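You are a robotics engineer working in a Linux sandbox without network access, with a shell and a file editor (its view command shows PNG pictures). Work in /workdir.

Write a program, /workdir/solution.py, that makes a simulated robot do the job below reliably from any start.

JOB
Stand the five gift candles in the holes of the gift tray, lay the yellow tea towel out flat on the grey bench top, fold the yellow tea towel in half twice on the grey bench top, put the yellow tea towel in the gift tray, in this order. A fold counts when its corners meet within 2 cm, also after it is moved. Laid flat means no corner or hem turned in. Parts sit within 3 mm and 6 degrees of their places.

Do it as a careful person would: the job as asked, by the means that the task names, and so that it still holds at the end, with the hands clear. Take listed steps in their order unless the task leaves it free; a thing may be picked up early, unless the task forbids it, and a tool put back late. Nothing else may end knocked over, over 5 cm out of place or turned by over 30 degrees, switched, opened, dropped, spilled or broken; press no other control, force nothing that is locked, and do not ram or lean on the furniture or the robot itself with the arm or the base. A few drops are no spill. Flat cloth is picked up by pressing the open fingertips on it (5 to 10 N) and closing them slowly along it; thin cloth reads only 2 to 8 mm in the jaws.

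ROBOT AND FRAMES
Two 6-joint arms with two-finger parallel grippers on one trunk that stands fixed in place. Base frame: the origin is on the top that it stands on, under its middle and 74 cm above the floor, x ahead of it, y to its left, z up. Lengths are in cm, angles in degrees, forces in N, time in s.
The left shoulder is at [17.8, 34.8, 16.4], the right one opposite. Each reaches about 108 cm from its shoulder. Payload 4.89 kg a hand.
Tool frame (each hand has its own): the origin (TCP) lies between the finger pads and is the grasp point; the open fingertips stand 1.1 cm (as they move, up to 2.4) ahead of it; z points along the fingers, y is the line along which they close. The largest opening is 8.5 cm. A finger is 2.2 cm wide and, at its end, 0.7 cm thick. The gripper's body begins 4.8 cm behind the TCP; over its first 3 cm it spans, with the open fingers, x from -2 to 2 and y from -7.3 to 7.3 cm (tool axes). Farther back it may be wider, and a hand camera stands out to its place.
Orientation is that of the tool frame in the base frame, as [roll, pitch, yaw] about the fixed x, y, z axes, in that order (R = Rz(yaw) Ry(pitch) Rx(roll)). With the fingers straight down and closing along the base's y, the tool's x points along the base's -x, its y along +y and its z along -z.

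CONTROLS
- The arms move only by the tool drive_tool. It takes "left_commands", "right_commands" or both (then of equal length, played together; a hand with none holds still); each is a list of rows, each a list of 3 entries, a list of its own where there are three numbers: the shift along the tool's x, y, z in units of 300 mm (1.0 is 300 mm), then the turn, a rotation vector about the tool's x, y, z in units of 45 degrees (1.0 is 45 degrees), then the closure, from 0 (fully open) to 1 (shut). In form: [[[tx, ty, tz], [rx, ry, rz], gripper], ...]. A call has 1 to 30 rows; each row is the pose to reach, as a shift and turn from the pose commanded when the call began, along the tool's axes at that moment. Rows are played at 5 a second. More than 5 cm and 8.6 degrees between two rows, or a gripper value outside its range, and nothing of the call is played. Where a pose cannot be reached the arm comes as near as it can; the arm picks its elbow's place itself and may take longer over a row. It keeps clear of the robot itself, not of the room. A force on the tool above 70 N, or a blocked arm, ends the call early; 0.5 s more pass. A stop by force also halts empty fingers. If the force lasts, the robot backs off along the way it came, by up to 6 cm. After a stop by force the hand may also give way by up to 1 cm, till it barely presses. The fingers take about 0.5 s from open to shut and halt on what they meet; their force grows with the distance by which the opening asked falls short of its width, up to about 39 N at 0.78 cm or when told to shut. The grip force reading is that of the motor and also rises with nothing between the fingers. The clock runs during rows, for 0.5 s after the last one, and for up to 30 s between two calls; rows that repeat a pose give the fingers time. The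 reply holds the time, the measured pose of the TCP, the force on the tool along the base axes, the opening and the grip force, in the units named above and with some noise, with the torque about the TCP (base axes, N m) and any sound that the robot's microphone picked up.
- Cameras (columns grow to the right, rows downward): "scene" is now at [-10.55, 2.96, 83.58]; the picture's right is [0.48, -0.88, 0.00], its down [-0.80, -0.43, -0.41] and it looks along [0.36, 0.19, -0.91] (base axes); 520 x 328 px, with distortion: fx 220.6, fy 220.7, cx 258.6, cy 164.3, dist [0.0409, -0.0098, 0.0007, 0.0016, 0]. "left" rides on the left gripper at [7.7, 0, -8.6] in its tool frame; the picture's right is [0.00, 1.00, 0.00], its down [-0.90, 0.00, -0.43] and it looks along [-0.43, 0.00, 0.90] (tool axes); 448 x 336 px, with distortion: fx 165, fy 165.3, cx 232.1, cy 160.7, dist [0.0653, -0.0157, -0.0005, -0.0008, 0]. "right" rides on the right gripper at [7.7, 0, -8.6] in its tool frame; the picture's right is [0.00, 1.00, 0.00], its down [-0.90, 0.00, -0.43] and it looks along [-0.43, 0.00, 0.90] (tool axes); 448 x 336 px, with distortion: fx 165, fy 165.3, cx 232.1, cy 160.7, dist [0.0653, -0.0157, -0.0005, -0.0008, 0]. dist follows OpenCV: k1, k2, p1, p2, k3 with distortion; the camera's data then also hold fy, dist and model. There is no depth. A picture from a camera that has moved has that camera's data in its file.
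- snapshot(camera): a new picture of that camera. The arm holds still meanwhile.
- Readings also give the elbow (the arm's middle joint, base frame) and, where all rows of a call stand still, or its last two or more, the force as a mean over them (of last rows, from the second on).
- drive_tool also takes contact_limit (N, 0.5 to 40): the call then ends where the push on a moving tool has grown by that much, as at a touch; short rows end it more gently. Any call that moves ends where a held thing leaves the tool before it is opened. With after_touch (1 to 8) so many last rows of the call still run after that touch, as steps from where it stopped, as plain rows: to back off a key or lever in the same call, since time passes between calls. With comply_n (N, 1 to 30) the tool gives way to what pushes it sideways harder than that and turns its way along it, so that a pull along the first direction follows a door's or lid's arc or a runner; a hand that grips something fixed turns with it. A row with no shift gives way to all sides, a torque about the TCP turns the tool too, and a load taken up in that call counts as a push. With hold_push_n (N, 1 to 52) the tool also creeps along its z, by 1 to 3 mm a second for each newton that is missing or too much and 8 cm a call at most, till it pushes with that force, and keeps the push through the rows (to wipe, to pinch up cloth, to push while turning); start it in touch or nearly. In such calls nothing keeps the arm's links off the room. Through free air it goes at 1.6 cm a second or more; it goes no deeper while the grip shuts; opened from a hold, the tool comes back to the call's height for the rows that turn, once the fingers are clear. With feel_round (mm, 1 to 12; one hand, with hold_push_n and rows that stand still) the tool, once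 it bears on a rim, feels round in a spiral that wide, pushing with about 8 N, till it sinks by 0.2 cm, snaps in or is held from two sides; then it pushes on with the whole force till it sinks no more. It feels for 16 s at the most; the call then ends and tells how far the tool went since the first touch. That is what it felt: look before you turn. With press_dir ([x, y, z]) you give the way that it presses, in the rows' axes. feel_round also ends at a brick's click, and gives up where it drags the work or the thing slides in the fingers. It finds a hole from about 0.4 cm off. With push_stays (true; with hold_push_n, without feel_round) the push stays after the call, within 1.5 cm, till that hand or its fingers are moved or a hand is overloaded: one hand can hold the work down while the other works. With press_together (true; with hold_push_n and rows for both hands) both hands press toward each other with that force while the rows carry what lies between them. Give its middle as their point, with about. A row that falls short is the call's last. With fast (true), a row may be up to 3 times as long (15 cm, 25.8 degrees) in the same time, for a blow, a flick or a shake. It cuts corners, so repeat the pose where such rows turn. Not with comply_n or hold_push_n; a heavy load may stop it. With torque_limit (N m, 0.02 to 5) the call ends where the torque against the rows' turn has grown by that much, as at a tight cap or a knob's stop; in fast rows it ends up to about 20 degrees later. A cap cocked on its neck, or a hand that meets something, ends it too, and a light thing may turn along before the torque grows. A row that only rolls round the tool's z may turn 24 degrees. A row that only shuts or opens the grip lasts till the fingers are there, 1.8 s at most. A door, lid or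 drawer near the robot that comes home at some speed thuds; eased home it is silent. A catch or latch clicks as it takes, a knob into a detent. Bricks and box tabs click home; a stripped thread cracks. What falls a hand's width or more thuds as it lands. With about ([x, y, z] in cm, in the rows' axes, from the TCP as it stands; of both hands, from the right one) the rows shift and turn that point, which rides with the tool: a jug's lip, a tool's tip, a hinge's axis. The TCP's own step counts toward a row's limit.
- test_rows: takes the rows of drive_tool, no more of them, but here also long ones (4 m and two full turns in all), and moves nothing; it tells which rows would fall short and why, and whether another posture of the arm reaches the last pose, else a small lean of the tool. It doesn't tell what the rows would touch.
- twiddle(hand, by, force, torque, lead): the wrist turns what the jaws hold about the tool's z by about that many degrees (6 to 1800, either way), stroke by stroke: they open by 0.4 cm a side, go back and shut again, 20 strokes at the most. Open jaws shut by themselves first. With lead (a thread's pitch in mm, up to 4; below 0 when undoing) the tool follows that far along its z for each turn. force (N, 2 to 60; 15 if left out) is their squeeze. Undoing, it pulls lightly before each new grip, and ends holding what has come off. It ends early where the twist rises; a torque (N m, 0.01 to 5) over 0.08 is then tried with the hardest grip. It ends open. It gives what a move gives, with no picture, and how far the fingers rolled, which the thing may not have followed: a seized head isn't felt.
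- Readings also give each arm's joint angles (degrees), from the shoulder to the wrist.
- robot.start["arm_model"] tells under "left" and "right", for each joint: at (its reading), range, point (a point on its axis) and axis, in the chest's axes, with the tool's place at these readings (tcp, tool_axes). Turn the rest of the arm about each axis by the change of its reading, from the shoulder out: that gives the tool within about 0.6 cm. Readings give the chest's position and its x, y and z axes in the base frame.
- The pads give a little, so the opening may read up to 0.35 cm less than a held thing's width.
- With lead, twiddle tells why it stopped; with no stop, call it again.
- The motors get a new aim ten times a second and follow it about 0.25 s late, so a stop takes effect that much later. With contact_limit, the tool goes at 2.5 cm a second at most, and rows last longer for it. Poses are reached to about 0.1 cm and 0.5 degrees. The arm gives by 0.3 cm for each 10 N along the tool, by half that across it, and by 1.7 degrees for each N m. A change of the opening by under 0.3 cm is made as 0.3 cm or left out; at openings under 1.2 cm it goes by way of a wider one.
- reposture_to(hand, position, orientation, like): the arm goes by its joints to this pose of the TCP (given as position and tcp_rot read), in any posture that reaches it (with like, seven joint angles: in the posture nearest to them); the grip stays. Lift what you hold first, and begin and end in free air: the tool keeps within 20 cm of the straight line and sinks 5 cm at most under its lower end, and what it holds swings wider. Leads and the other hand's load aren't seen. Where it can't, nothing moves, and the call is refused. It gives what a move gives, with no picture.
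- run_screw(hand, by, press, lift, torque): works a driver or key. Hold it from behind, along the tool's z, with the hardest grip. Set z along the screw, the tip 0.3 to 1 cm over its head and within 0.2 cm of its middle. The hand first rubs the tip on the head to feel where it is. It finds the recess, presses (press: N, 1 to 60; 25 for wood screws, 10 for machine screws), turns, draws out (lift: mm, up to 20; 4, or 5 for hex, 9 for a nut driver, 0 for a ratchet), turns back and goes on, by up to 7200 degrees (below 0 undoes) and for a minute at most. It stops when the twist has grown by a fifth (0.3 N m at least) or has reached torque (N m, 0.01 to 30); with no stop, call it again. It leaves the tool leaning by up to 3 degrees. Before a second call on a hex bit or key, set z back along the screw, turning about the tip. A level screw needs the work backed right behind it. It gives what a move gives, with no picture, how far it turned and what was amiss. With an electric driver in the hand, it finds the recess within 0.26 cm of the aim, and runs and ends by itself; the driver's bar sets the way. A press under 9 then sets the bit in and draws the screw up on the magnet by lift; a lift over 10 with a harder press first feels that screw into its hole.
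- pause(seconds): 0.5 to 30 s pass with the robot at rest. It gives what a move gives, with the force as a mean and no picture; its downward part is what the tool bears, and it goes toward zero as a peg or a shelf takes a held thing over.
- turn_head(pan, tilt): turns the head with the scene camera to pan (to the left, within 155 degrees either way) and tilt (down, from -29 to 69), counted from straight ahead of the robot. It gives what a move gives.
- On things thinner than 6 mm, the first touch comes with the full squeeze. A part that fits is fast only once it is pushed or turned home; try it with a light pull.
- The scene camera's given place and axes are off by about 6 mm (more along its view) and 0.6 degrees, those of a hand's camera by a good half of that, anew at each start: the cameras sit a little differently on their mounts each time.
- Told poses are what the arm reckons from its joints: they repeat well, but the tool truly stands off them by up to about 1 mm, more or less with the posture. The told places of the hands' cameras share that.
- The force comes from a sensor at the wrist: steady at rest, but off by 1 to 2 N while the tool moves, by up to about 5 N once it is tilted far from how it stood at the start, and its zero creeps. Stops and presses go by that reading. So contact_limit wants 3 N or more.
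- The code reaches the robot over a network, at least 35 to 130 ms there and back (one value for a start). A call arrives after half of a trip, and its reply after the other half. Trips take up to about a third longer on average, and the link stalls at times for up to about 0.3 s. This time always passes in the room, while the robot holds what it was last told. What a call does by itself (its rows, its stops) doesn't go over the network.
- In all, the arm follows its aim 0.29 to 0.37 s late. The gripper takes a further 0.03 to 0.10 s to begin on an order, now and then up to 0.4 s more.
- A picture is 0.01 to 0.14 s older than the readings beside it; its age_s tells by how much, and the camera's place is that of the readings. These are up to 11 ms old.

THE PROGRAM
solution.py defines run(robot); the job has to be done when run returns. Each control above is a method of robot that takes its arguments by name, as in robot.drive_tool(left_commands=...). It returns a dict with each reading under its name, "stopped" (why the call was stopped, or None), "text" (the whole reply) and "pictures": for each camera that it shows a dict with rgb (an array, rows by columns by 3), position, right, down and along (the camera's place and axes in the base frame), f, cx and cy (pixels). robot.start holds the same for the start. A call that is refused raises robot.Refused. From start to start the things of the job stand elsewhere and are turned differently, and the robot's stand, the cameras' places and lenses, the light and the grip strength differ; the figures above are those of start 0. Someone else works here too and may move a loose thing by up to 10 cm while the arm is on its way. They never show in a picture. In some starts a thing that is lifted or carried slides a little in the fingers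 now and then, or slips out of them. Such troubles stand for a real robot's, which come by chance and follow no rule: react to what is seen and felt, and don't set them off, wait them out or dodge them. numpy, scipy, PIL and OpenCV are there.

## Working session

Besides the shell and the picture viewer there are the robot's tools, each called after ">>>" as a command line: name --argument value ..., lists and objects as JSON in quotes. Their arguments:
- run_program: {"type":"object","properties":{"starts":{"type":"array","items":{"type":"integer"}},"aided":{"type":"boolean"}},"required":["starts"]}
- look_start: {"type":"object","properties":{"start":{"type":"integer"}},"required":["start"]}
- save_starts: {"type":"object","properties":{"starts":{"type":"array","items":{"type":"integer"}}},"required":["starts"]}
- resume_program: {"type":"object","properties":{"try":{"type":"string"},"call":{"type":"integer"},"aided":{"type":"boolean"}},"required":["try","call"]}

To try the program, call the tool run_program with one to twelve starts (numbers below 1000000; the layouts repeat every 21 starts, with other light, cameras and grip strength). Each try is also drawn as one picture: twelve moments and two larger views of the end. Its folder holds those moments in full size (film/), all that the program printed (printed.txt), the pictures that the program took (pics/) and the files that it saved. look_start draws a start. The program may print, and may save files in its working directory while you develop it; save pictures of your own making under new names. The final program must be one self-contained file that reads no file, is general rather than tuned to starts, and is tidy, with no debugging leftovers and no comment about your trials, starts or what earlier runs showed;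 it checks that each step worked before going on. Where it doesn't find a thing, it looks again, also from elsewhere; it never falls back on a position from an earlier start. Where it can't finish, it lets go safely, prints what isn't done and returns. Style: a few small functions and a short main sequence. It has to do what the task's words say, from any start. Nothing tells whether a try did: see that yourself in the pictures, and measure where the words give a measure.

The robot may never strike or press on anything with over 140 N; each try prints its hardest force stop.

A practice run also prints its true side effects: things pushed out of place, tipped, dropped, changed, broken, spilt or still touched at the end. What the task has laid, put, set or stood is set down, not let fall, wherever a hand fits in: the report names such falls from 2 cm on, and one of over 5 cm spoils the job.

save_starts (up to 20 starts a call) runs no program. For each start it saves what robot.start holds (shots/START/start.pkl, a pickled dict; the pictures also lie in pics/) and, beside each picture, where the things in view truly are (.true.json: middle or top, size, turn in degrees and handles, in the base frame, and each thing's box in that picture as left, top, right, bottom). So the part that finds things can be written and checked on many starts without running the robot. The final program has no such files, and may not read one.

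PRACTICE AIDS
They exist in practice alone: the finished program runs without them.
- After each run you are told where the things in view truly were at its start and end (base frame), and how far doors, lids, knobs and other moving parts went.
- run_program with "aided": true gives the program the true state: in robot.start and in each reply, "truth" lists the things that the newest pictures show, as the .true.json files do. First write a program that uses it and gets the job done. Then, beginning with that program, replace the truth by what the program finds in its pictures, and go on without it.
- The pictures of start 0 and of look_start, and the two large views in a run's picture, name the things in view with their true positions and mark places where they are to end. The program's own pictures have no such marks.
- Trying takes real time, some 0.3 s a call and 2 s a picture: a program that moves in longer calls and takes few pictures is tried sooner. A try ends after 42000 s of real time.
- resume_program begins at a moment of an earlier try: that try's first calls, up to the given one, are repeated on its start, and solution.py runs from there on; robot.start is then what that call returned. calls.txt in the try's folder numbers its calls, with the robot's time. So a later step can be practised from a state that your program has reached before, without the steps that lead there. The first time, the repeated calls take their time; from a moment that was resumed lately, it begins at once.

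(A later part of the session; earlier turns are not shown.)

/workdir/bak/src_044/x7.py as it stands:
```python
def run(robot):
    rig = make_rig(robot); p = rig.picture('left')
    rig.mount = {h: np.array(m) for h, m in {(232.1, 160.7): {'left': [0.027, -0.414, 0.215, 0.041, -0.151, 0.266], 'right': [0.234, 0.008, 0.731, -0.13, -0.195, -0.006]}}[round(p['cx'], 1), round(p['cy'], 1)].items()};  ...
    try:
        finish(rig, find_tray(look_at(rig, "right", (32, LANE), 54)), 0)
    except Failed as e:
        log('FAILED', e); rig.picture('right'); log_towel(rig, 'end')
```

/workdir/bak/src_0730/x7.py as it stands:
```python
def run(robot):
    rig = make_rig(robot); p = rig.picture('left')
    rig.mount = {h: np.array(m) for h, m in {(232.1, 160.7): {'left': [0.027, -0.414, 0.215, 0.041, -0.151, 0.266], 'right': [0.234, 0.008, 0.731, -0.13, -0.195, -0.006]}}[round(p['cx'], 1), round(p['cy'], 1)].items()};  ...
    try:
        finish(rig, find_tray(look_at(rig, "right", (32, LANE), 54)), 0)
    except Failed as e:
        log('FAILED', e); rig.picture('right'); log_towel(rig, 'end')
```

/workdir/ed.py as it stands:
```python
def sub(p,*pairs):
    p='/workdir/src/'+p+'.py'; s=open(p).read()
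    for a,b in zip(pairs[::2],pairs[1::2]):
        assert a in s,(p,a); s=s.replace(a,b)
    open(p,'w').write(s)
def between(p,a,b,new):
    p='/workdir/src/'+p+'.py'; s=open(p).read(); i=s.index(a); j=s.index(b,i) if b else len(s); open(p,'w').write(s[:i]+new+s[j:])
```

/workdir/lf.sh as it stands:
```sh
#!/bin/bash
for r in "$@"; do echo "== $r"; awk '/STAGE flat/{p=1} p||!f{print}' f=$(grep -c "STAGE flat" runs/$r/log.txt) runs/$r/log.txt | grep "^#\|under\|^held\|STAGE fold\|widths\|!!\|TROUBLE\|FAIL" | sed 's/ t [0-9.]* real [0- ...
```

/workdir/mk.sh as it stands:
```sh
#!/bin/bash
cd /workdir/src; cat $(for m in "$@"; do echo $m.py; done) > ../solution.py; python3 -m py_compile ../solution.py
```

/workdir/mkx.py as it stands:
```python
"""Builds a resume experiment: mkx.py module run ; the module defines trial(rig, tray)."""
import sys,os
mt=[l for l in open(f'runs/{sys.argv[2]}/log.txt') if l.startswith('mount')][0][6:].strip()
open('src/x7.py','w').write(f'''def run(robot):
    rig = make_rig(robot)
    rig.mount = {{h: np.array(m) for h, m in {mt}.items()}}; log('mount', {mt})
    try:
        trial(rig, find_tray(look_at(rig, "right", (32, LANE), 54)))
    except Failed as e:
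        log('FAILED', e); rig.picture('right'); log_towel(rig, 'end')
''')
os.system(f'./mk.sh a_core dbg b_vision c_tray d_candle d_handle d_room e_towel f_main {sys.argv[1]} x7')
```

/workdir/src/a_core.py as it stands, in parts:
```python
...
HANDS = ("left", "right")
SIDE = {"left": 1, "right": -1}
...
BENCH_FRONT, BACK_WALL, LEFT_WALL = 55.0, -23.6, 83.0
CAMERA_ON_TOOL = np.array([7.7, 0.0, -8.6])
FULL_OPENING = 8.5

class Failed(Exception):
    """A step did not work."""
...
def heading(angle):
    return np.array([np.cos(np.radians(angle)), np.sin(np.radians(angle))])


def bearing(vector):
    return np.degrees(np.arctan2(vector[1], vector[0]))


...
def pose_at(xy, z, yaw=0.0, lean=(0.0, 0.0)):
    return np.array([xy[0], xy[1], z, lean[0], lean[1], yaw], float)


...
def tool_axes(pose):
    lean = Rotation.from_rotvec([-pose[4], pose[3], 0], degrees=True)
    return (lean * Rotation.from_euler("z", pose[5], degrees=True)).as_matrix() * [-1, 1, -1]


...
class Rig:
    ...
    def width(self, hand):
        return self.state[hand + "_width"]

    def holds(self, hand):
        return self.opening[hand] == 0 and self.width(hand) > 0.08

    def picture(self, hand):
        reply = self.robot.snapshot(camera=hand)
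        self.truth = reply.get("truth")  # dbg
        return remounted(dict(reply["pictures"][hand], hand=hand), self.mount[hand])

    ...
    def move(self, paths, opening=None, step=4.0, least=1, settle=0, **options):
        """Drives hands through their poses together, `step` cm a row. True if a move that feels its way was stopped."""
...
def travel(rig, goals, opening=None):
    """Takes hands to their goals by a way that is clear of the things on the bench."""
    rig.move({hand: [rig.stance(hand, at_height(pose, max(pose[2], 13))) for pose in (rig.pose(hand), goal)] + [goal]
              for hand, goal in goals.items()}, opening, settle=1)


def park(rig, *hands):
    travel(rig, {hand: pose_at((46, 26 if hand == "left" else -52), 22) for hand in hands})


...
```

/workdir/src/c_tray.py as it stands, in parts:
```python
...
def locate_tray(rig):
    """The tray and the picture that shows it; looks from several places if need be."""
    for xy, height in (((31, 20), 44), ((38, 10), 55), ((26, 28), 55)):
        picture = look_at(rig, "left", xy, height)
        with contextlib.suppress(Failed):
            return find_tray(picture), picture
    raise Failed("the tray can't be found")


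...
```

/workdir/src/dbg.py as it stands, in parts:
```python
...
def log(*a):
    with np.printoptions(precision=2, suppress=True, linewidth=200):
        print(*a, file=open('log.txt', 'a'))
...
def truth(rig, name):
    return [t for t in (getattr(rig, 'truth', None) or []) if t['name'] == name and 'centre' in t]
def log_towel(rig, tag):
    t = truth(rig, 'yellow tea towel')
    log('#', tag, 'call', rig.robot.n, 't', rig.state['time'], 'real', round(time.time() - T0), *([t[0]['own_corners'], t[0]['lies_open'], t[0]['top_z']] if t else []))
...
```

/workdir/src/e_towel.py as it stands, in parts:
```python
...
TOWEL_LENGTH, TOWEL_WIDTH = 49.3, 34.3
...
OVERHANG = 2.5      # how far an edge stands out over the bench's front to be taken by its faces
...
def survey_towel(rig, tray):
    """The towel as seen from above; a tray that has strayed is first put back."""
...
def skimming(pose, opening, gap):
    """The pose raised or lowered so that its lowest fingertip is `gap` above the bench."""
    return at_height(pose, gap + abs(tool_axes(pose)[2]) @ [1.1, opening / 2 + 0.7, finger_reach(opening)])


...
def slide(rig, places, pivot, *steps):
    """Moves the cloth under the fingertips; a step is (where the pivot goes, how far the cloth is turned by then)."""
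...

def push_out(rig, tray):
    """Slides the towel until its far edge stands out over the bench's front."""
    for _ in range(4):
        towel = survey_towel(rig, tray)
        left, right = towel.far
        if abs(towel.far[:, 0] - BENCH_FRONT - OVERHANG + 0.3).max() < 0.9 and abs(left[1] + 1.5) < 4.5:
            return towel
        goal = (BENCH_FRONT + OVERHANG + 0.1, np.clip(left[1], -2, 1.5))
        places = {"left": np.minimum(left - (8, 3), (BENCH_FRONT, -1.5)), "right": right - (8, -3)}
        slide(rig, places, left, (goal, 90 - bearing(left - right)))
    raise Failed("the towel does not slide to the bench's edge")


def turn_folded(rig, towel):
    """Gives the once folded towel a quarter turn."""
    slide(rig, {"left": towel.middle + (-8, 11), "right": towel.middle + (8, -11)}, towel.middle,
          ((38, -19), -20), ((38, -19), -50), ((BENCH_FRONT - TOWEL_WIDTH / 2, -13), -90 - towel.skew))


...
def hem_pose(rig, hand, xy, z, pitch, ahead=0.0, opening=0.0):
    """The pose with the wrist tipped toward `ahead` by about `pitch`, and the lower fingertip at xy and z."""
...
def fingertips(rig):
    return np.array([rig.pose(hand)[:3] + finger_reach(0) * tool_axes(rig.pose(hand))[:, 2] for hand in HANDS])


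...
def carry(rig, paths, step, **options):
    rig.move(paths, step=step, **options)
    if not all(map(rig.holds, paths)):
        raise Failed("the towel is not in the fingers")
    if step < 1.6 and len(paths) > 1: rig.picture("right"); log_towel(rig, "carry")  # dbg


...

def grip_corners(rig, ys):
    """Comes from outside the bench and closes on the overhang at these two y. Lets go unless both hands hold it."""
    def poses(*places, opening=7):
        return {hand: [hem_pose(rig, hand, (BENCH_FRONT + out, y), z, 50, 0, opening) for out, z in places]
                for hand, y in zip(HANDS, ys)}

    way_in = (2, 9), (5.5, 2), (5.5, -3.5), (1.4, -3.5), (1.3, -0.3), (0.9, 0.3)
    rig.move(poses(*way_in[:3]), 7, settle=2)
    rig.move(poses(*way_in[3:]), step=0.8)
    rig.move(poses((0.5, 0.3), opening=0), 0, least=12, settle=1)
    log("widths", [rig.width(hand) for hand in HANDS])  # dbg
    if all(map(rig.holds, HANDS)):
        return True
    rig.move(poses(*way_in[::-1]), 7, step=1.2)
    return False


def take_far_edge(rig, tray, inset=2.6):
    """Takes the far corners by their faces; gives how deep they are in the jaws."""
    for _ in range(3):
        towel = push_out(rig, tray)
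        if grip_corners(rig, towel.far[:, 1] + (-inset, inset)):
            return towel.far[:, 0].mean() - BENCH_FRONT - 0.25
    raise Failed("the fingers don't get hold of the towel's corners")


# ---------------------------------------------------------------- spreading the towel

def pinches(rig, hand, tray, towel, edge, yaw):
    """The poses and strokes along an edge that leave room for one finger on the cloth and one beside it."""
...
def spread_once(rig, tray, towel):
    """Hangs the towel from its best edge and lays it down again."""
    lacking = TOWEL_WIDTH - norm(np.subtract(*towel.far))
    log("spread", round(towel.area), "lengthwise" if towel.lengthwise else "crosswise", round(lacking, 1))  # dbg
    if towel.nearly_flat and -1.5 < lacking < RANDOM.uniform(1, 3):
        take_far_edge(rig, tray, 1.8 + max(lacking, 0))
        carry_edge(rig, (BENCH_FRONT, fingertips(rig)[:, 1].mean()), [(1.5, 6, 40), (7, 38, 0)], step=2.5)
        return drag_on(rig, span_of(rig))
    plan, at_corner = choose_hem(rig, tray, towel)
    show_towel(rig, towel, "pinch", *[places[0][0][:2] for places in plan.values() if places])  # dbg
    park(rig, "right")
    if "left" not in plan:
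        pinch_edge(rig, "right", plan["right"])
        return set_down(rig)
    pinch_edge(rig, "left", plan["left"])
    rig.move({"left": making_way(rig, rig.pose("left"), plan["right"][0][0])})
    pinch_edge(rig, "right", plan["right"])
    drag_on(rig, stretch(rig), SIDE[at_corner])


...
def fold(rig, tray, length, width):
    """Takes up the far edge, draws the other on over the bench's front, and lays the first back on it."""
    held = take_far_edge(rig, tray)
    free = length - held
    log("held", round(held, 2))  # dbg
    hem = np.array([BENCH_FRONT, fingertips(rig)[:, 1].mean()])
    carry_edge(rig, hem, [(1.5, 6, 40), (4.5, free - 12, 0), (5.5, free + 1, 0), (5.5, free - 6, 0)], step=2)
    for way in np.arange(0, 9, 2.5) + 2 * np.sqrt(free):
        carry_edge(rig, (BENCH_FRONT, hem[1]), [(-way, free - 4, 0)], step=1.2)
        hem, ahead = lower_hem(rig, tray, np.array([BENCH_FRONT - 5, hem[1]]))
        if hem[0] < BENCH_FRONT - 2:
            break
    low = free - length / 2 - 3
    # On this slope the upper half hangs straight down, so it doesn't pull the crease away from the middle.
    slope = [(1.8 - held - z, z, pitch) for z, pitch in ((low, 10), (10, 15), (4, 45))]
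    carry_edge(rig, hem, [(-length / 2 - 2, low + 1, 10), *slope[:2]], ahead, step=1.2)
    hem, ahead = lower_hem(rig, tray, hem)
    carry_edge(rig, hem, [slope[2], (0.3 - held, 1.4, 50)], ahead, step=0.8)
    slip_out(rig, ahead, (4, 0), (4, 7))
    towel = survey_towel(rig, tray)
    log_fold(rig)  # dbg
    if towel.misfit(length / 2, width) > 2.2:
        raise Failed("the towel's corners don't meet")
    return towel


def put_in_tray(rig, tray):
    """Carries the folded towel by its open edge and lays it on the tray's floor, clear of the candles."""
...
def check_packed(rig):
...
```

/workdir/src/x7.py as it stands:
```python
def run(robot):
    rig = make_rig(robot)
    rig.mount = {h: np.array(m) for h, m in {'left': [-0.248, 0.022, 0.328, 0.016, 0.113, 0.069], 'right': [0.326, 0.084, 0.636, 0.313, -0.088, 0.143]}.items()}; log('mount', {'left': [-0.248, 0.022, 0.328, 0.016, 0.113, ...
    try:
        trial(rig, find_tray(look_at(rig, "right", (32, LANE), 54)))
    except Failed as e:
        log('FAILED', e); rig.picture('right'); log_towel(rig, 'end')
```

```bash
cd /workdir; ./lf.sh 048_start107;  grep " \. " runs/048_start107/log.txt | sed 's/t=[0-9.]*//; s/\[[^]]*\] F//' | tail -10 | paste - -; cat > crop.py <<'EOF'
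import sys,glob,cv2,numpy as np
fs=sorted(glob.glob(f'runs/{sys.argv[1]}/pics/*{sys.argv[2]}.png'),key=lambda f:int(f.split('/')[-1].split('_')[0]))[-int(sys.argv[3]):]
ims=[cv2.putText(cv2.resize(cv2.imread(f)[130:250,140:320],None,fx=2,fy=2,interpolation=cv2.INTER_CUBIC),f.split('/')[-1][:-4],(2,14),0,0.5,(255,255,0)) for f in fs]
ims+=[ims[0]*0]*(-len(ims)%4); cv2.imwrite('v/a.png',np.vstack([np.hstack(ims[i:i+4]) for i in range(0,len(ims),4)]))
EOF
python3 crop.py 048_start107 left 11
```

```text
== 048_start107
survey 5 56.9,1.1,-1.2 | 56.8,-33.1,-1.5 | 8.2,-33.0,0.3 | 8.1,1.2,0.1 ^0.6
out 7 56.9,1.1,-1.2 | 56.8,-33.1,-1.5 | 8.2,-33.0,0.3 | 8.1,1.2,0.1 ^0.6
(1.5,-3) 9 56.9,1.1,-1.2 | 56.8,-33.1,-1.5 | 8.2,-33.0,0.3 | 8.1,1.2,0.1 ^0.6
(1.05,-2.1) 11 56.9,1.1,-1.2 | 56.8,-33.1,-1.5 | 8.2,-33.0,0.3 | 8.1,1.2,0.1 ^0.6
(1.4,-0.4) 13 57.0,1.2,0.4 | 57.1,-33.1,0.5 | 8.2,-33.0,0.3 | 8.1,1.2,0.1 ^1.3
(1.3,0.5) 15 56.8,1.2,1.3 | 57.2,-33.0,1.3 | 8.2,-33.0,0.3 | 8.1,1.2,0.1 ^1.6
(0.9,1.6) 17 56.8,1.0,2.4 | 57.0,-32.8,2.4 | 8.2,-33.0,0.3 | 8.1,1.2,0.1 ^2.4
open2.5 19 57.0,0.8,2.5 | 57.1,-32.5,2.6 | 8.2,-33.0,0.3 | 8.1,1.2,0.1 ^2.6
open1.3 21 56.9,0.9,2.5 | 57.1,-32.5,2.5 | 8.2,-33.0,0.3 | 8.1,1.2,0.1 ^2.5
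open0 23 57.2,0.8,2.3 | 57.3,-32.5,2.4 | 8.2,-33.0,0.3 | 8.1,1.2,0.1 ^2.4
carry 25 57.4,0.9,6.9 | 57.3,-32.5,7.0 | 9.4,-32.8,0.3 | 9.3,1.3,0.1 ^7.0
carry 27 60.3,0.8,49.3 | 60.3,-32.6,49.3 | 59.2,-32.8,-0.4 | 59.6,1.0,-0.3 ^49.3
tips [ 60.42  -1.26  48.08  60.26 -30.61  47.99]
   . 18  left  [-1.8, -0.6, -0.5] w 2.52 0.0	   . 18  right  [-0.9, 3.0, -3.6] w 2.48 0.1
   . 20  left  [-2.0, 0.2, -0.4] w 1.24 0.1	   . 20  right  [-0.7, 3.3, -2.9] w 1.2 0.2
   . 22  left  [-1.9, -0.1, -0.4] w 0.16 28.3	   . 22  right  [-0.1, 3.5, -3.9] w 0.16 28.8
   . 24  left  [-1.5, -0.3, -0.9] w 0.16 28.5	   . 24  right  [0.7, 2.9, -2.8] w 0.16 29.5
   . 26  left  [-0.7, 0.5, 0.9] w 0.16 28.9	   . 26  right  [0.7, 0.5, -0.8] w 0.16 29.1
```

View /workdir/v/a.png

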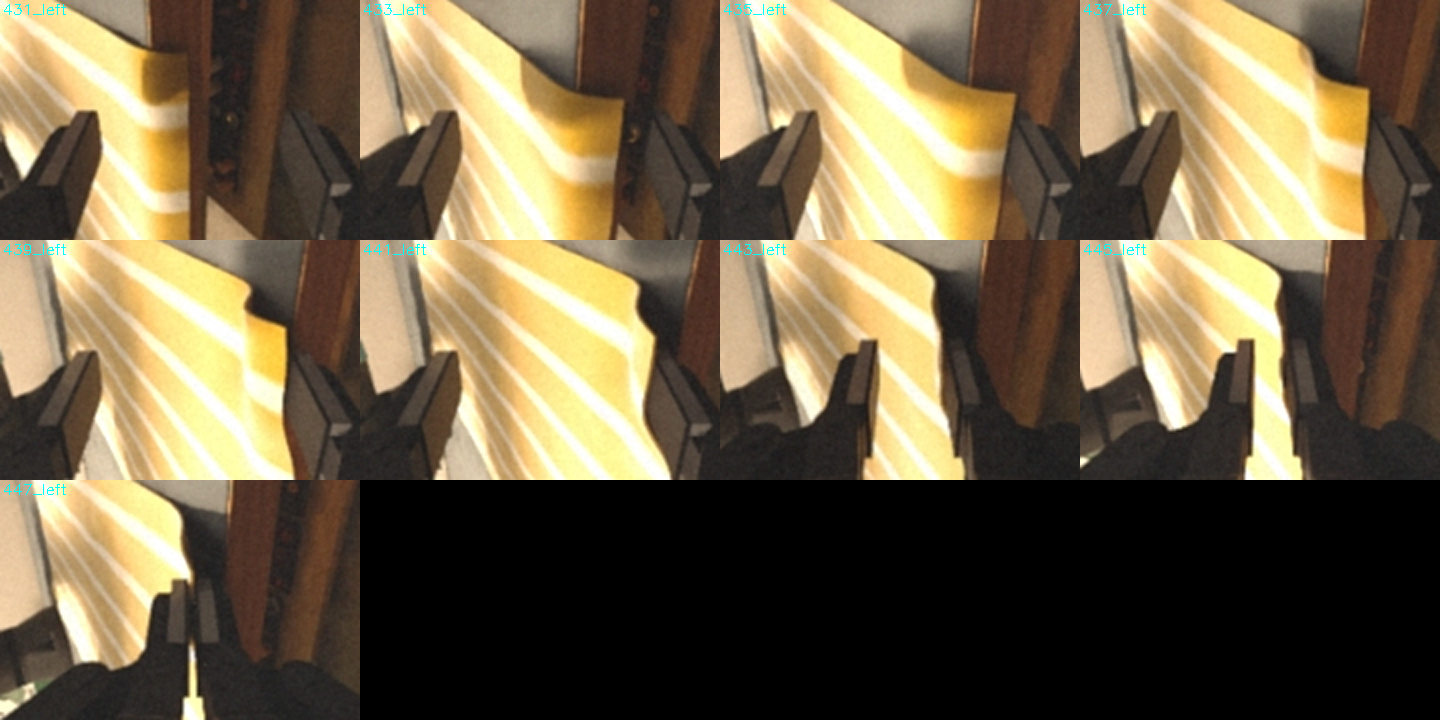

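```bash
cd /workdir && cat > /tmp/p3.py <<'EOF'
from ed import *
between('e_towel','def push_out','def turn_folded','''def push_out(rig, tray, length):
    """Slides the towel until its far edge stands out over the bench's front; gives the far corners."""
    for _ in range(4):
        towel = survey_towel(rig, tray)
        # An edge that droops seems to stand out less than it does.
        left, right = far = np.maximum(towel.far, towel.near + (length - 0.3, -np.inf))
        if abs(far[:, 0] - BENCH_FRONT - OVERHANG).max() < 0.8 and abs(left[1] + 1.5) < 4.5:
            return far
        goal = (BENCH_FRONT + OVERHANG + 0.3, np.clip(left[1], -2, 1.5))
        places = {"left": np.minimum(left - (8, 3), (BENCH_FRONT, -1.5)), "right": right - (8, -3)}
        slide(rig, places, left, (goal, 90 - bearing(left - right)))
    raise Failed("the towel does not slide to the bench's edge")


''')
between('e_towel','def grip_corners','\n\n# ---------------------------------------------------------------- spreading','''def grip_corners(rig, ys):
    """Lifts the overhang at these two y with the lower fingers and closes on it. Lets go unless both hands hold it flat."""
    def poses(*places, opening=7):
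        return {hand: [hem_pose(rig, hand, (BENCH_FRONT + out, y), z, 58, 0, opening) for out, z in places]
                for hand, y in zip(HANDS, ys)}

    way_in = (2, 9), (5.5, 2), (5.5, -3.3)
    rig.move(poses(*way_in), 7, settle=2)
    rig.move(poses((1.5, -3.3), (1.1, -2), (1.4, -0.4), (1.3, 0.5), (0.9, 1.6)), step=0.6)
    rig.move(poses((0.5, 1.5), opening=0), 0, least=12, settle=1)
    log("widths", [rig.width(hand) for hand in HANDS])  # dbg
    if all(rig.holds(hand) and rig.width(hand) < 0.95 for hand in HANDS):
        return True
    rig.move(poses((0.9, 1.6), (5.5, 2), (2, 9)), 7, step=1.2, least=6)
    return False


def take_far_edge(rig, tray, length=0.0, inset=2.6):
    """Takes the far corners by their faces; gives how deep they are in the jaws."""
    for _ in range(3):
        far = push_out(rig, tray, length)
        if grip_corners(rig, far[:, 1] + (-inset, inset)):
            return far[:, 0].mean() - BENCH_FRONT - 0.85
    raise Failed("the fingers don't get hold of the towel's corners")
''')
sub('e_towel','take_far_edge(rig, tray, 1.8 + max(lacking, 0))','take_far_edge(rig, tray, inset=1.8 + max(lacking, 0))',
'held = take_far_edge(rig, tray)','held = take_far_edge(rig, tray, length)',
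'rig.picture("right"); log_towel(rig, "carry")  # dbg','rig.picture("right"); log_towel(rig, "carry"); log_depth(rig)  # dbg')
open('src/dbg.py','a').write('''def log_depth(rig):
    for t in truth(rig, 'yellow tea towel'):
        c = np.array(t['own_corners'])
        log('depth', *[((c - tip) @ tool_axes(rig.pose(h))[:, 2])[norm(c - tip, axis=1) < 6].round(1) * -1 for h, tip in zip(HANDS, fingertips(rig))])
''')
EOF
PYTHONPATH=/workdir python3 /tmp/p3.py; sed -i 's/\^held\\|/^held\\|^depth\\|/' lf.sh
cat > src/y2.py <<'EOF'
def trial(rig, tray):
    towel = survey_towel(rig, tray)
    def see(tag): rig.picture('left'); log_towel(rig, tag)
    park(rig, 'right')
    for back, n, rows in ((1.2, 8, 9), (2.2, 8, 9), (1.7, 8, 30), (1.7, 25, 15), (3.2, 15, 10)):
        pose = pose_at(towel.far[0] - back * heading(45), 9, -45)
        travel(rig, {'left': pose}, 0)
        rig.move({'left': skimming(pose, 0, 0.6)}, step=1)
        rig.move({'left': rig.pose('left')}, least=rows, hold_push_n=n); see('down')
        rig.move({'left': pose}, step=1); see(f'pressed {back} {n} {rows}')
EOF
python3 mkx.py y2 044_start115; grep "^# survey call" runs/044_start115/log.txt | cut -c1-150 | head -20 | tail -14
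```

```text
# survey call 323 t 790.3 real 1157 [[55.3, -28.8, 0.2], [51.9, 1.5, 0.1], [8.5, 2.0, 0.1], [6.7, -32.1, 1.5]] 0.91 2.7
# survey call 329 t 808.4 real 1188 [[55.3, -28.8, 0.2], [51.8, 1.6, 0.1], [8.5, 2.0, 0.1], [6.7, -32.1, 1.5]] 0.91 2.7
# survey call 357 t 870.7 real 1411 [[17.6, -1.3, 1.6], [50.8, -0.8, 0.3], [59.2, -26.4, -3.1], [39.6, -16.3, 1.8]] 0.62 2.3
# survey call 365 t 888.2 real 1447 [[15.8, 0.4, 1.5], [44.4, -0.7, 0.3], [55.6, -25.1, 0.1], [32.6, -15.6, 1.8]] 0.57 2.3
# survey call 393 t 951.4 real 1708 [[18.6, 1.7, 1.4], [17.4, -31.8, 1.1], [56.5, -33.9, -10.3], [58.5, 0.1, -9.5]] 0.79 1.4
# survey call 401 t 972.0 real 1744 [[8.2, 1.3, 1.4], [7.5, -32.7, 1.2], [56.5, -34.1, 0.1], [56.0, -0.3, 1.7]] 1.0 1.7
# survey call 409 t 989.1 real 1769 [[7.1, 1.5, 1.4], [6.4, -32.5, 1.1], [55.3, -34.0, 0.1], [55.0, -0.3, 1.7]] 1.0 1.7
# survey call 415 t 1005.9 real 1798 [[7.1, 1.5, 1.4], [6.4, -32.5, 1.1], [55.3, -34.0, 0.1], [55.6, 0.0, 1.4]] 1.0 1.4
# survey call 418 t 1009.4 real 1802 [[7.1, 1.5, 1.4], [6.4, -32.5, 1.1], [55.3, -34.0, 0.1], [55.6, 0.0, 1.4]] 1.0 1.4
# survey call 426 t 1028.7 real 1831 [[8.6, 1.2, 1.4], [7.9, -32.7, 1.2], [57.0, -34.1, 0.1], [57.0, 0.0, 1.4]] 0.99 1.4
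# survey call 450 t 1081.6 real 2019 [[50.8, 0.5, 0.1], [50.2, -33.7, 0.1], [49.8, -33.9, 0.3], [50.1, 0.0, 2.3]] 0.5 2.3
# survey call 459 t 1109.7 real 2111 [[55.6, -24.8, 0.1], [21.0, -25.7, 0.1], [20.8, -25.1, 0.3], [55.0, -24.3, 2.0]] 0.51 2.0
# survey call 467 t 1127.8 real 2142 [[57.3, -24.8, -0.4], [22.9, -25.4, 0.1], [22.7, -24.8, 0.3], [57.1, -24.1, 1.8]] 0.51 1.8
# survey call 490 t 1174.8 real 2356 [[52.0, -25.1, 0.3], [52.3, -24.9, 0.2], [51.7, -25.2, 0.1], [52.1, -24.3, 2.1]] 0.25 2.1
```

>>> resume_program --try "044_start115" --call 415 --aided true

```text
start 115: the program ran to its end; ended at 1065 s after 36 calls; force stops 0; side effects: none; picture: runs/049_start115/film.png
truly, at the start (base frame, cm): gift tray middle [26.8, 16.3, 1.5], turned 12.0 degrees; gift candle middle [48.6, 44.0, 3.5], turned 86.0 degrees; gift candle middle [41.8, 52.4, 1.9], turned -7.0 degrees; gift candle middle [37.2, 38.1, 3.0], turned -165.0 degrees; gift candle middle [30.1, 42.2, 3.5], turned -142.0 degrees; gift candle middle [17.5, 56.4, 1.9], turned -115.0 degrees; yellow tea towel middle [40.4, -10.0, 2.1], its own corners [[28.6, -13.4, 0.1], [36.1, -7.0, 0.1], [37.3, -2.3, 0.1], [55.2, -20.2, 0.1]], 25% lying open; grey bench top top [15.7, -10.4, 0.0], turned -90.0 degrees; gift tray top [23.9, 15.7, 0.5], turned 12.0 degrees; green t-shirt middle [15.7, 69.3, 3.6], its own corners (two of the hem, then the upper outer ends) [[23.6, 69.0, 0.3], [16.1, 67.1, 0.2], [13.8, 79.3, 0.1], [21.6, 62.2, 0.3]], the middle of its top edge [6.3, 74.6, 0.2], 18% lying open
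truly, at the end (base frame, cm): gift tray middle [33.9, 21.0, 1.5], turned 0.0 degrees; gift candle middle [45.4, 21.1, 3.1], turned 28.0 degrees; gift candle middle [45.4, 14.8, 3.1], turned 92.0 degrees; gift candle middle [45.4, 8.6, 3.1], turned -67.0 degrees; yellow tea towel middle [30.9, -16.2, 0.1], its own corners [[7.1, 1.5, 1.4], [6.4, -32.5, 1.1], [55.3, -34.0, 0.1], [55.6, 0.0, 1.3]], 100% lying open; grey bench top top [15.7, -10.4, 0.0], turned -90.0 degrees; gift tray top [31.0, 21.0, 0.5], turned 0.0 degrees; tealight pack middle [49.2, -46.8, 1.0], turned 93.0 degrees; birthday candle pack middle [41.4, -46.8, 0.9], turned 93.0 degrees; green mailer right inner wall middle [39.5, -58.6, 0.2], turned to 0.0 degrees (shut 90.0, open 0.0); green mailer right wall top middle [39.5, -62.1, 0.2], turned to 0.0 degrees (shut 90.0, open 0.0); matchbox middle [33.8, -46.8, 0.8], turned 93.0 degrees; green mailer right front ear middle [48.6, -66.7, 0.2], turned to -0.0 degrees (shut 90.0, open 0.0); green mailer right outer wall middle [39.5, -65.7, 0.2], turned to -0.0 degrees (shut 90.0, open 0.0); green mailer right back ear middle [30.5, -66.7, 0.2], turned to 0.0 degrees (shut 90.0, open 0.0); green mailer front wall middle [48.7, -77.8, 0.2], turned to 0.0 degrees (shut 90.0, open 0.0)
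truly, parts that move: green mailer right inner wall turns from 90 (shut) to 0 (open) degrees: 0 at the start, 0 to 0 on the way, 0 at the end; green mailer right wall top turns from 90 (shut) to 0 (open) degrees: 0 at the start, 0 to 0 on the way, 0 at the end; green mailer right front ear turns from 90 (shut) to 0 (open) degrees: -0 at the start, -0 to -0 on the way, -0 at the end; green mailer right outer wall turns from 90 (shut) to 0 (open) degrees: -0 at the start, -0 to -0 on the way, -0 at the end; green mailer right back ear turns from 90 (shut) to 0 (open) degrees: 0 at the start, 0 to 0 on the way, 0 at the end; green mailer front wall turns from 90 (shut) to 0 (open) degrees: 0 at the start, 0 to 0 on the way, 0 at the end
```

```bash
cd /workdir; ./lf.sh 049_start115; python3 crop.py 049_start115 left 8
```

```text
== 049_start115
survey 5 7.1,1.5,1.4 | 6.4,-32.5,1.1 | 55.3,-34.0,0.1 | 55.6,0.0,1.4 ^1.4
down 10 7.1,1.5,1.4 | 6.4,-32.5,1.1 | 55.3,-34.0,0.1 | 56.2,0.0,0.0 ^1.4
pressed 1.2 8 9 12 7.1,1.5,1.4 | 6.4,-32.5,1.1 | 55.3,-34.0,0.1 | 55.6,0.0,1.4 ^1.4
down 16 7.1,1.5,1.4 | 6.4,-32.5,1.1 | 55.3,-34.0,0.1 | 56.2,-0.1,0.4 ^1.4
pressed 2.2 8 9 18 7.1,1.5,1.4 | 6.4,-32.5,1.1 | 55.3,-34.0,0.1 | 55.7,0.0,1.3 ^1.4
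down 22 7.1,1.5,1.4 | 6.4,-32.5,1.1 | 55.3,-34.0,0.1 | 56.2,-0.1,0.4 ^1.4
pressed 1.7 8 30 24 7.1,1.5,1.4 | 6.4,-32.5,1.1 | 55.3,-34.0,0.1 | 55.6,0.0,1.3 ^1.4
down 28 7.1,1.5,1.4 | 6.4,-32.5,1.1 | 55.3,-34.0,0.1 | 56.1,0.0,0.4 ^1.4
pressed 1.7 25 15 30 7.1,1.5,1.4 | 6.4,-32.5,1.1 | 55.3,-34.0,0.1 | 55.6,0.0,1.3 ^1.4
down 34 7.1,1.5,1.4 | 6.4,-32.5,1.1 | 55.3,-34.0,0.1 | 55.7,0.0,1.3 ^1.4
pressed 3.2 15 10 36 7.1,1.5,1.4 | 6.4,-32.5,1.1 | 55.3,-34.0,0.1 | 55.6,0.0,1.3 ^1.4
```

View /workdir/v/a.png

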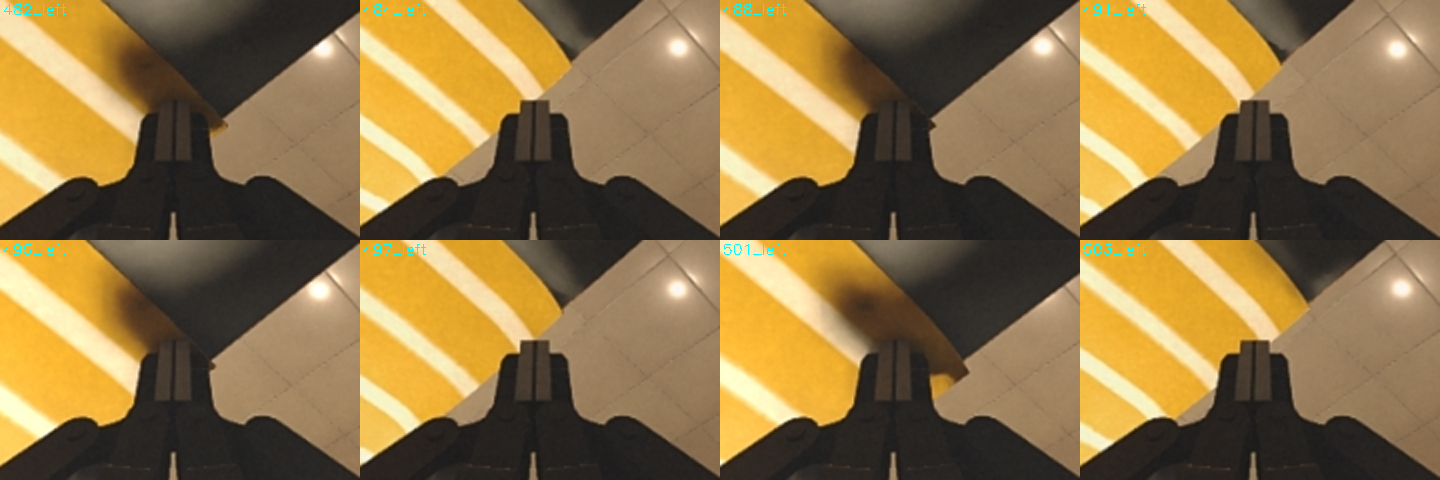

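```bash
cd /workdir && cat > src/y2.py <<'EOF'
def trial(rig, tray):
    far = push_out(rig, tray, TOWEL_LENGTH); log('# far', far.ravel())
    def see(tag): rig.picture('left'); log_towel(rig, tag)
    def at(gap): return {h: skimming(pose_at((BENCH_FRONT + 2, y - SIDE[h] * 0.2), 0, -90 * SIDE[h]), 0, gap) for h, y in zip(HANDS, far[:, 1])}
    rig.move(at(8), 0)
    for gap in (-1.0, -1.6, -2.2):
        rig.move(at(gap), step=0.8); see('down')
        rig.move(at(4), step=1); see(f'pressed {gap}')
    turn_folded(rig, fold(rig, tray, TOWEL_LENGTH, TOWEL_WIDTH))
    fold(rig, tray, TOWEL_WIDTH, TOWEL_LENGTH / 2)
    put_in_tray(rig, tray); check_packed(rig)
EOF
python3 mkx.py y2 044_start115
```

```text
(no output)
```

>>> resume_program --try "044_start115" --call 415 --aided true

```text
start 115: the program ran to its end; ended at 1128 s after 59 calls; force stops 0; side effects: none; picture: runs/050_start115/film.png
truly, at the start (base frame, cm): gift tray middle [26.8, 16.3, 1.5], turned 12.0 degrees; gift candle middle [48.6, 44.0, 3.5], turned 86.0 degrees; gift candle middle [41.8, 52.4, 1.9], turned -7.0 degrees; gift candle middle [37.2, 38.1, 3.0], turned -165.0 degrees; gift candle middle [30.1, 42.2, 3.5], turned -142.0 degrees; gift candle middle [17.5, 56.4, 1.9], turned -115.0 degrees; yellow tea towel middle [40.4, -10.0, 2.1], its own corners [[28.6, -13.4, 0.1], [36.1, -7.0, 0.1], [37.3, -2.3, 0.1], [55.2, -20.2, 0.1]], 25% lying open; grey bench top top [15.7, -10.4, 0.0], turned -90.0 degrees; gift tray top [23.9, 15.7, 0.5], turned 12.0 degrees; green t-shirt middle [15.7, 69.3, 3.6], its own corners (two of the hem, then the upper outer ends) [[23.6, 69.0, 0.3], [16.1, 67.1, 0.2], [13.8, 79.3, 0.1], [21.6, 62.2, 0.3]], the middle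 of its top edge [6.3, 74.6, 0.2], 18% lying open
truly, at the end (base frame, cm): gift tray middle [33.9, 21.0, 1.5], turned 0.0 degrees; gift candle middle [45.4, 21.1, 3.1], turned 28.0 degrees; gift candle middle [45.4, 14.8, 3.1], turned 92.0 degrees; gift candle middle [45.4, 8.6, 3.1], turned -67.0 degrees; yellow tea towel middle [34.6, -16.6, 0.4], its own corners [[14.0, 2.0, 1.3], [12.3, -32.1, 1.1], [52.0, -35.2, 0.1], [48.7, -1.1, 0.1]], 77% lying open; grey bench top top [15.7, -10.4, 0.0], turned -90.0 degrees; gift tray top [31.0, 21.0, 0.5], turned 0.0 degrees; tealight pack middle [49.2, -46.8, 1.0], turned 93.0 degrees; birthday candle pack middle [41.4, -46.8, 0.9], turned 93.0 degrees; matchbox middle [33.8, -46.8, 0.8], turned 93.0 degrees; green mailer right inner wall middle [39.5, -58.6, 0.2], turned to 0.0 degrees (shut 90.0, open 0.0); green mailer right wall top middle [39.5, -62.1, 0.2], turned to 0.0 degrees (shut 90.0, open 0.0); green mailer right front ear middle [48.6, -66.7, 0.2], turned to -0.0 degrees (shut 90.0, open 0.0); green mailer right outer wall middle [39.5, -65.7, 0.2], turned to -0.0 degrees (shut 90.0, open 0.0)
truly, parts that move: green mailer right inner wall turns from 90 (shut) to 0 (open) degrees: 0 at the start, 0 to 0 on the way, 0 at the end; green mailer right wall top turns from 90 (shut) to 0 (open) degrees: 0 at the start, 0 to 0 on the way, 0 at the end; green mailer right outer wall turns from 90 (shut) to 0 (open) degrees: -0 at the start, -0 to -0 on the way, -0 at the end; green mailer right front ear turns from 90 (shut) to 0 (open) degrees: -0 at the start, -0 to -0 on the way, -0 at the end; green mailer right back ear turns from 90 (shut) to 0 (open) degrees: 0 at the start, 0 to 0 on the way, 0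 at the end
```

```bash
cd /workdir; ./lf.sh 050_start115; for s in 110 115; do grep -B9 -A4 "TROUBLE stopped in row 5" runs/044_start$s/log.txt | cut -c1-150 | grep -v "!!\|contrast"; done | head -64
```

```text
== 050_start115
survey 5 7.1,1.5,1.4 | 6.4,-32.5,1.1 | 55.3,-34.0,0.1 | 55.6,0.0,1.4 ^1.4
survey 13 8.9,0.4,1.4 | 8.9,-33.5,1.1 | 57.6,-34.1,-0.3 | 57.4,0.0,1.3 ^1.4
far [ 57.82   0.17  57.53 -34.42]
down 16 10.4,1.1,1.3 | 9.9,-32.9,1.2 | 56.4,-33.9,-2.0 | 56.5,0.0,-2.1 ^1.7
pressed -1.0 18 10.4,1.1,1.3 | 9.9,-32.9,1.1 | 58.1,-34.0,-1.9 | 57.8,0.1,-2.9 ^1.3
down 20 12.2,1.9,1.3 | 10.7,-32.0,1.1 | 57.3,-34.0,-3.2 | 56.8,0.1,-4.1 ^1.3
pressed -1.6 22 12.2,1.9,1.3 | 10.7,-32.0,1.1 | 56.9,-34.1,-3.3 | 57.8,-0.4,-4.8 ^1.3
down 24 14.0,2.0,1.3 | 12.3,-32.1,1.1 | 56.8,-34.1,-5.0 | 56.6,-0.3,-6.5 ^1.3
pressed -2.2 26 14.0,2.0,1.3 | 12.3,-32.1,1.1 | 56.6,-34.2,-5.0 | 57.7,-0.6,-6.5 ^1.3
survey 29 14.0,2.0,1.3 | 12.3,-32.1,1.1 | 56.6,-34.2,-5.0 | 57.6,-0.6,-6.6 ^1.3
survey 37 14.0,2.0,1.3 | 12.3,-32.1,1.1 | 57.1,-34.1,-3.4 | 57.9,-0.3,-3.1 ^2.4
survey 45 14.0,2.0,1.3 | 12.3,-32.1,1.1 | 56.9,-34.5,0.1 | 55.3,-0.2,0.8 ^3.0
survey 53 14.0,2.0,1.3 | 12.3,-32.1,1.1 | 54.0,-34.8,0.1 | 51.4,-0.6,0.7 ^3.4
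FAILED the towel does not slide to the bench's edge
end 59 14.0,2.0,1.3 | 12.3,-32.1,1.1 | 52.0,-35.2,0.1 | 48.7,-1.1,0.1 ^3.4
   . 92 t=202.8 left [42.98 40.47 15.   25.   -0.03  0.36] F [-1.3, 1.9, -0.8] w 8.51 0.0
  inspect 93 [ 0.31 -0.16 -0.47] 0:0 s0.88 [ 0.05 -0.17 -0.28] 0:0 s0.71
  hold (30, 1.5) [25.18 40.43  3.77] [25.86 40.74  6.57 27.41 12.2  24.  ]
   . 94 t=207.4 left [27.49 41.52 13.34 27.43 12.15 23.73] F [-1.6, 1.3, -0.4] w 6.25 0.0
  still there 0.74
   . 96 t=211.2 left [25.9  40.69  6.62 27.41 12.43 24.23] F [-1.4, 1.8, 0.4] w 6.25 0.1
   . 97 t=212.9 left [25.9  40.74  6.63 27.6  12.   23.67] F [0.0, -0.5, 3.8] w 3.76 22.9
   . 98 t=214.7 left [27.48 41.5  13.25 27.14 12.31 24.23] F [-1.1, 1.4, -0.5] w 0.33 3.6
TROUBLE stopped in row 5 (left hand): the held thing left the tool; the commanded pose is now the measured one
   . 99 t=217.6 left [27.51 41.51  8.68 27.18 12.22 24.2 ] F [-1.1, 2.0, 1.4] w 0.0 12.6
   ! stopped in row 12 (left hand): the force on the to
   . 100 t=218.7 left [27.51 41.51  8.68 27.05 12.27 24.23] F [-0.1, 1.6, -0.2] w 2.4 0.0
   . 101 t=220.4 left [29.07 42.24 15.42 27.09 12.17 24.2 ] F [-0.9, 1.2, -0.2] w 2.4 0.2
   . 41 t=92.7 left [66.56 44.16 15.02 25.    0.12 -0.16] F [0.2, 0.2, 1.0] w 8.52 0.1
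  inspect 42 [ 0.24  0.22 -0.56] 0:0 s0.80 [ 0.05 -0.2  -0.04] 0:0 s0.71
  hold (0, 1.1) [48.57 43.8   3.56] [48.57 43.8   6.16 -0.   -0.   24.  ]
   . 43 t=98.0 left [48.54 43.8  13.19  0.13 -0.05 23.8 ] F [0.6, 0.1, -0.3] w 6.24 0.0
  still there 0.46
   . 45 t=101.9 left [48.55 43.8   6.23  0.13 -0.05 24.2 ] F [0.2, 0.1, 0.1] w 6.24 0.0
   . 46 t=103.6 left [48.58 43.78  6.25  0.04 -0.09 24.1 ] F [-0.9, 0.5, 2.8] w 3.72 41.3
   . 47 t=105.0 left [48.57 43.78 11.89 -0.31 -0.03 24.1 ] F [0.0, 0.6, -0.5] w 0.0 29.0
TROUBLE stopped in row 5 (left hand): the held thing left the tool; the commanded pose is now the measured one
   . 48 t=106.1 left [48.57 43.78 11.88 -0.26  0.1  24.1 ] F [0.2, 0.4, -0.5] w 2.4 0.0
   . 49 t=107.8 left [48.53 43.78 18.89 -0.36  0.06 24.1 ] F [-0.2, 0.2, -0.5] w 2.4 0.0
   . 50 t=110.9 left [48.94 20.03 32.98 25.2  -0.12  0.16] F [0.9, 0.2, 1.4] w 8.52 0.1
--
   . 141 t=328.3 left [59.85 52.64 14.98 25.3   0.1   0.02] F [0.3, 0.0, 1.7] w 8.52 0.1
  inspect 142 [-0.09  0.33 -0.09] 90:90 s0.83 [ 0.   -0.03 -0.04] 90:90 s0.83
  hold (-53, 1.5) [41.81 52.37  1.94] [42.12 54.75  3.13  4.78 36.69 82.62]
   . 143 t=334.9 left [42.44 57.03  9.69  4.49 36.93 82.53] F [2.9, 0.3, 2.1] w 6.19 0.1
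  still there 0.9
   . 145 t=338.6 left [42.12 54.77  3.15  4.85 36.48 82.57] F [2.8, -0.1, 1.9] w 6.19 0.0
   . 146 t=340.7 left [42.12 54.78  3.16  4.85 36.48 82.57] F [2.9, 0.1, 2.3] w 3.72 40.5
   . 147 t=342.6 left [42.38 56.94  9.81  4.79 36.89 82.6 ] F [3.1, -0.1, 1.1] w 0.0 33.4
TROUBLE stopped in row 5 (left hand): the held thing left the tool; the commanded pose is now the measured one
   . 148 t=343.7 left [42.38 56.94  9.8   4.79 36.89 82.6 ] F [3.0, 0.2, 1.0] w 2.4 0.1
   . 149 t=345.4 left [42.65 59.14 16.44  4.78 36.79 82.6 ] F [3.4, 0.0, 1.5] w 2.4 0.0
   . 150 t=350.4 left [48.99 19.99 33.03 24.9  -0.15 -0.12] F [0.6, 0.5, 1.8] w 8.52 0.0
--
   . 214 t=524.6 left [44.58 14.5  14.98 24.9   0.09  0.2 ] F [0.8, -0.1, 1.6] w 8.47 0.1
  inspect 215 [ 0.29 -0.14 -0.08] 90:90 s0.73 [-0.02 -0.03 -0.01] 90:90 s0.86
  hold (-53, 1.5) [26.82 14.57  2.4 ] [29.23 14.59  3.6  37.    0.35  0.54]
   . 216 t=528.7 left [31.41 14.64 10.31 36.9   0.52  0.8 ] F [1.0, 0.3, 2.0] w 6.19 0.0
  still there 0.78
   . 218 t=532.5 left [29.21 14.56  3.61 37.2   0.34  0.27] F [1.8, -0.2, 2.2] w 6.19 0.1
   . 219 t=534.2 left [29.21 14.55  3.65 37.    0.15  0.37] F [1.1, -0.7, 3.1] w 3.77 40.5
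   . 220 t=535.8 left [31.51 14.74 10.18 36.89  0.77  0.8 ] F [1.6, 0.4, 1.5] w 2.64 0.1
TROUBLE stopped in row 5 (left hand): the held thing left the tool; the commanded pose is now the measured one
   . 221 t=538.2 left [31.57 14.75  6.79 37.09  0.78  0.8 ] F [2.4, 0.1, 3.5] w 0.0 33.1
   ! stopped in row 9 (left hand): the force on the too
   . 222 t=539.3 left [31.54 14.72  6.84 36.99  0.77  0.8 ] F [2.7, -0.2, 4.4] w 2.4 0.3
   . 223 t=541.0 left [33.68 14.78 13.48 36.99  0.77  0.8 ] F [1.1, -0.5, 0.7] w 2.4 0.1
```

```bash
cd /workdir && cat > /tmp/p4.py <<'EOF'
from ed import *
between('e_towel','def push_out','def turn_folded','''def push_out(rig, tray, length):
    """Slides the towel until its far edge stands out over the bench's front; gives the far corners."""
    for _ in range(5):
        towel = survey_towel(rig, tray)
        # An edge that droops seems to stand out less than it does.
        left, right = far = np.maximum(towel.far, towel.near + (length - 0.3, -np.inf))
        excess = far[:, 0] - BENCH_FRONT - OVERHANG
        if abs(excess).max() < 0.8 and abs(left[1] + 1.5) < 4.5:
            return far
        if excess.mean() > 0.5:
            place = towel.near.mean(0) + (6, 0)
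            slide(rig, {"right": place}, place, (place - (excess.max() + 2, 0), 0))
        else:
            goal = (BENCH_FRONT + OVERHANG + 0.2, np.clip(left[1], -2, 1.5))
            places = {"left": np.minimum(left - (8, 3), (BENCH_FRONT, -1.5)), "right": right - (8, -3)}
            slide(rig, places, left, (goal, 90 - bearing(left - right)))
    raise Failed("the towel does not slide to the bench's edge")


''')
sub('a_core','''        with contextlib.suppress(Failed):
            if rig.holds(hand):
''','''        with contextlib.suppress(Failed):
            rig.move({hand: rig.pose(hand)}, settle=3)
            if rig.holds(hand):
''','CAMERA_ON_TOOL = np.array([7.7, 0.0, -8.6])\n','')
EOF
PYTHONPATH=/workdir python3 /tmp/p4.py; cat > src/y2.py <<'EOF'
def trial(rig, tray):
    turn_folded(rig, fold(rig, tray, TOWEL_LENGTH, TOWEL_WIDTH))
    fold(rig, tray, TOWEL_WIDTH, TOWEL_LENGTH / 2)
    put_in_tray(rig, tray); check_packed(rig)
EOF
python3 mkx.py y2 044_start115
```

```text
(no output)
```

>>> resume_program --try "044_start115" --call 415 --aided true

```text
start 115: the program ran to its end; ended at 1235 s after 103 calls; force stops 1, the hardest at 70 N; side effects: gs towel is still touched; picture: runs/051_start115/film.png
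truly, at the start (base frame, cm): gift tray middle [26.8, 16.3, 1.5], turned 12.0 degrees; gift candle middle [48.6, 44.0, 3.5], turned 86.0 degrees; gift candle middle [41.8, 52.4, 1.9], turned -7.0 degrees; gift candle middle [37.2, 38.1, 3.0], turned -165.0 degrees; gift candle middle [30.1, 42.2, 3.5], turned -142.0 degrees; gift candle middle [17.5, 56.4, 1.9], turned -115.0 degrees; yellow tea towel middle [40.4, -10.0, 2.1], its own corners [[28.6, -13.4, 0.1], [36.1, -7.0, 0.1], [37.3, -2.3, 0.1], [55.2, -20.2, 0.1]], 25% lying open; grey bench top top [15.7, -10.4, 0.0], turned -90.0 degrees; gift tray top [23.9, 15.7, 0.5], turned 12.0 degrees; green t-shirt middle [15.7, 69.3, 3.6], its own corners (two of the hem, then the upper outer ends) [[23.6, 69.0, 0.3], [16.1, 67.1, 0.2], [13.8, 79.3, 0.1], [21.6, 62.2, 0.3]], the middle of its top edge [6.3, 74.6, 0.2], 18% lying open
truly, at the end (base frame, cm): gift tray middle [34.2, 20.9, 1.5], turned 0.0 degrees; gift candle middle [45.6, 21.0, 3.1], turned 28.0 degrees; gift candle middle [45.7, 14.8, 3.1], turned 92.0 degrees; gift candle middle [45.6, 27.2, 3.1], turned -177.0 degrees; gift candle middle [45.9, 8.6, 3.1], turned -69.0 degrees; yellow tea towel middle [30.6, 20.8, 1.1], its own corners [[37.6, 9.2, 3.7], [37.7, 9.3, 3.4], [37.7, 9.9, 3.5], [35.9, 11.1, 1.7]], 25% lying open; grey bench top top [15.7, -10.4, 0.0], turned -90.0 degrees; gift tray top [31.3, 20.9, 0.5], turned 0.0 degrees; candle board middle [35.0, 44.9, 0.5], turned 86.0 degrees; green t-shirt middle [15.7, 69.3, 3.6], its own corners (two of the hem, then the upper outer ends) [[23.6, 69.0, 0.3], [16.1, 67.1, 0.2], [13.8, 79.3, 0.1], [21.6, 62.2, 0.3]], the middle of its top edge [6.3, 74.6, 0.2], 18% lying open
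truly, parts that move: green mailer right inner wall turns from 90 (shut) to 0 (open) degrees: 0 at the start, 0 to 0 on the way, 0 at the end; green mailer right wall top turns from 90 (shut) to 0 (open) degrees: 0 at the start, 0 to 0 on the way, 0 at the end; green mailer right outer wall turns from 90 (shut) to 0 (open) degrees: -0 at the start, -0 to -0 on the way, -0 at the end; green mailer right front ear turns from 90 (shut) to 0 (open) degrees: -0 at the start, -0 to -0 on the way, -0 at the end; green mailer right back ear turns from 90 (shut) to 0 (open) degrees: 0 at the start, 0 to 0 on the way, 0 at the end
```

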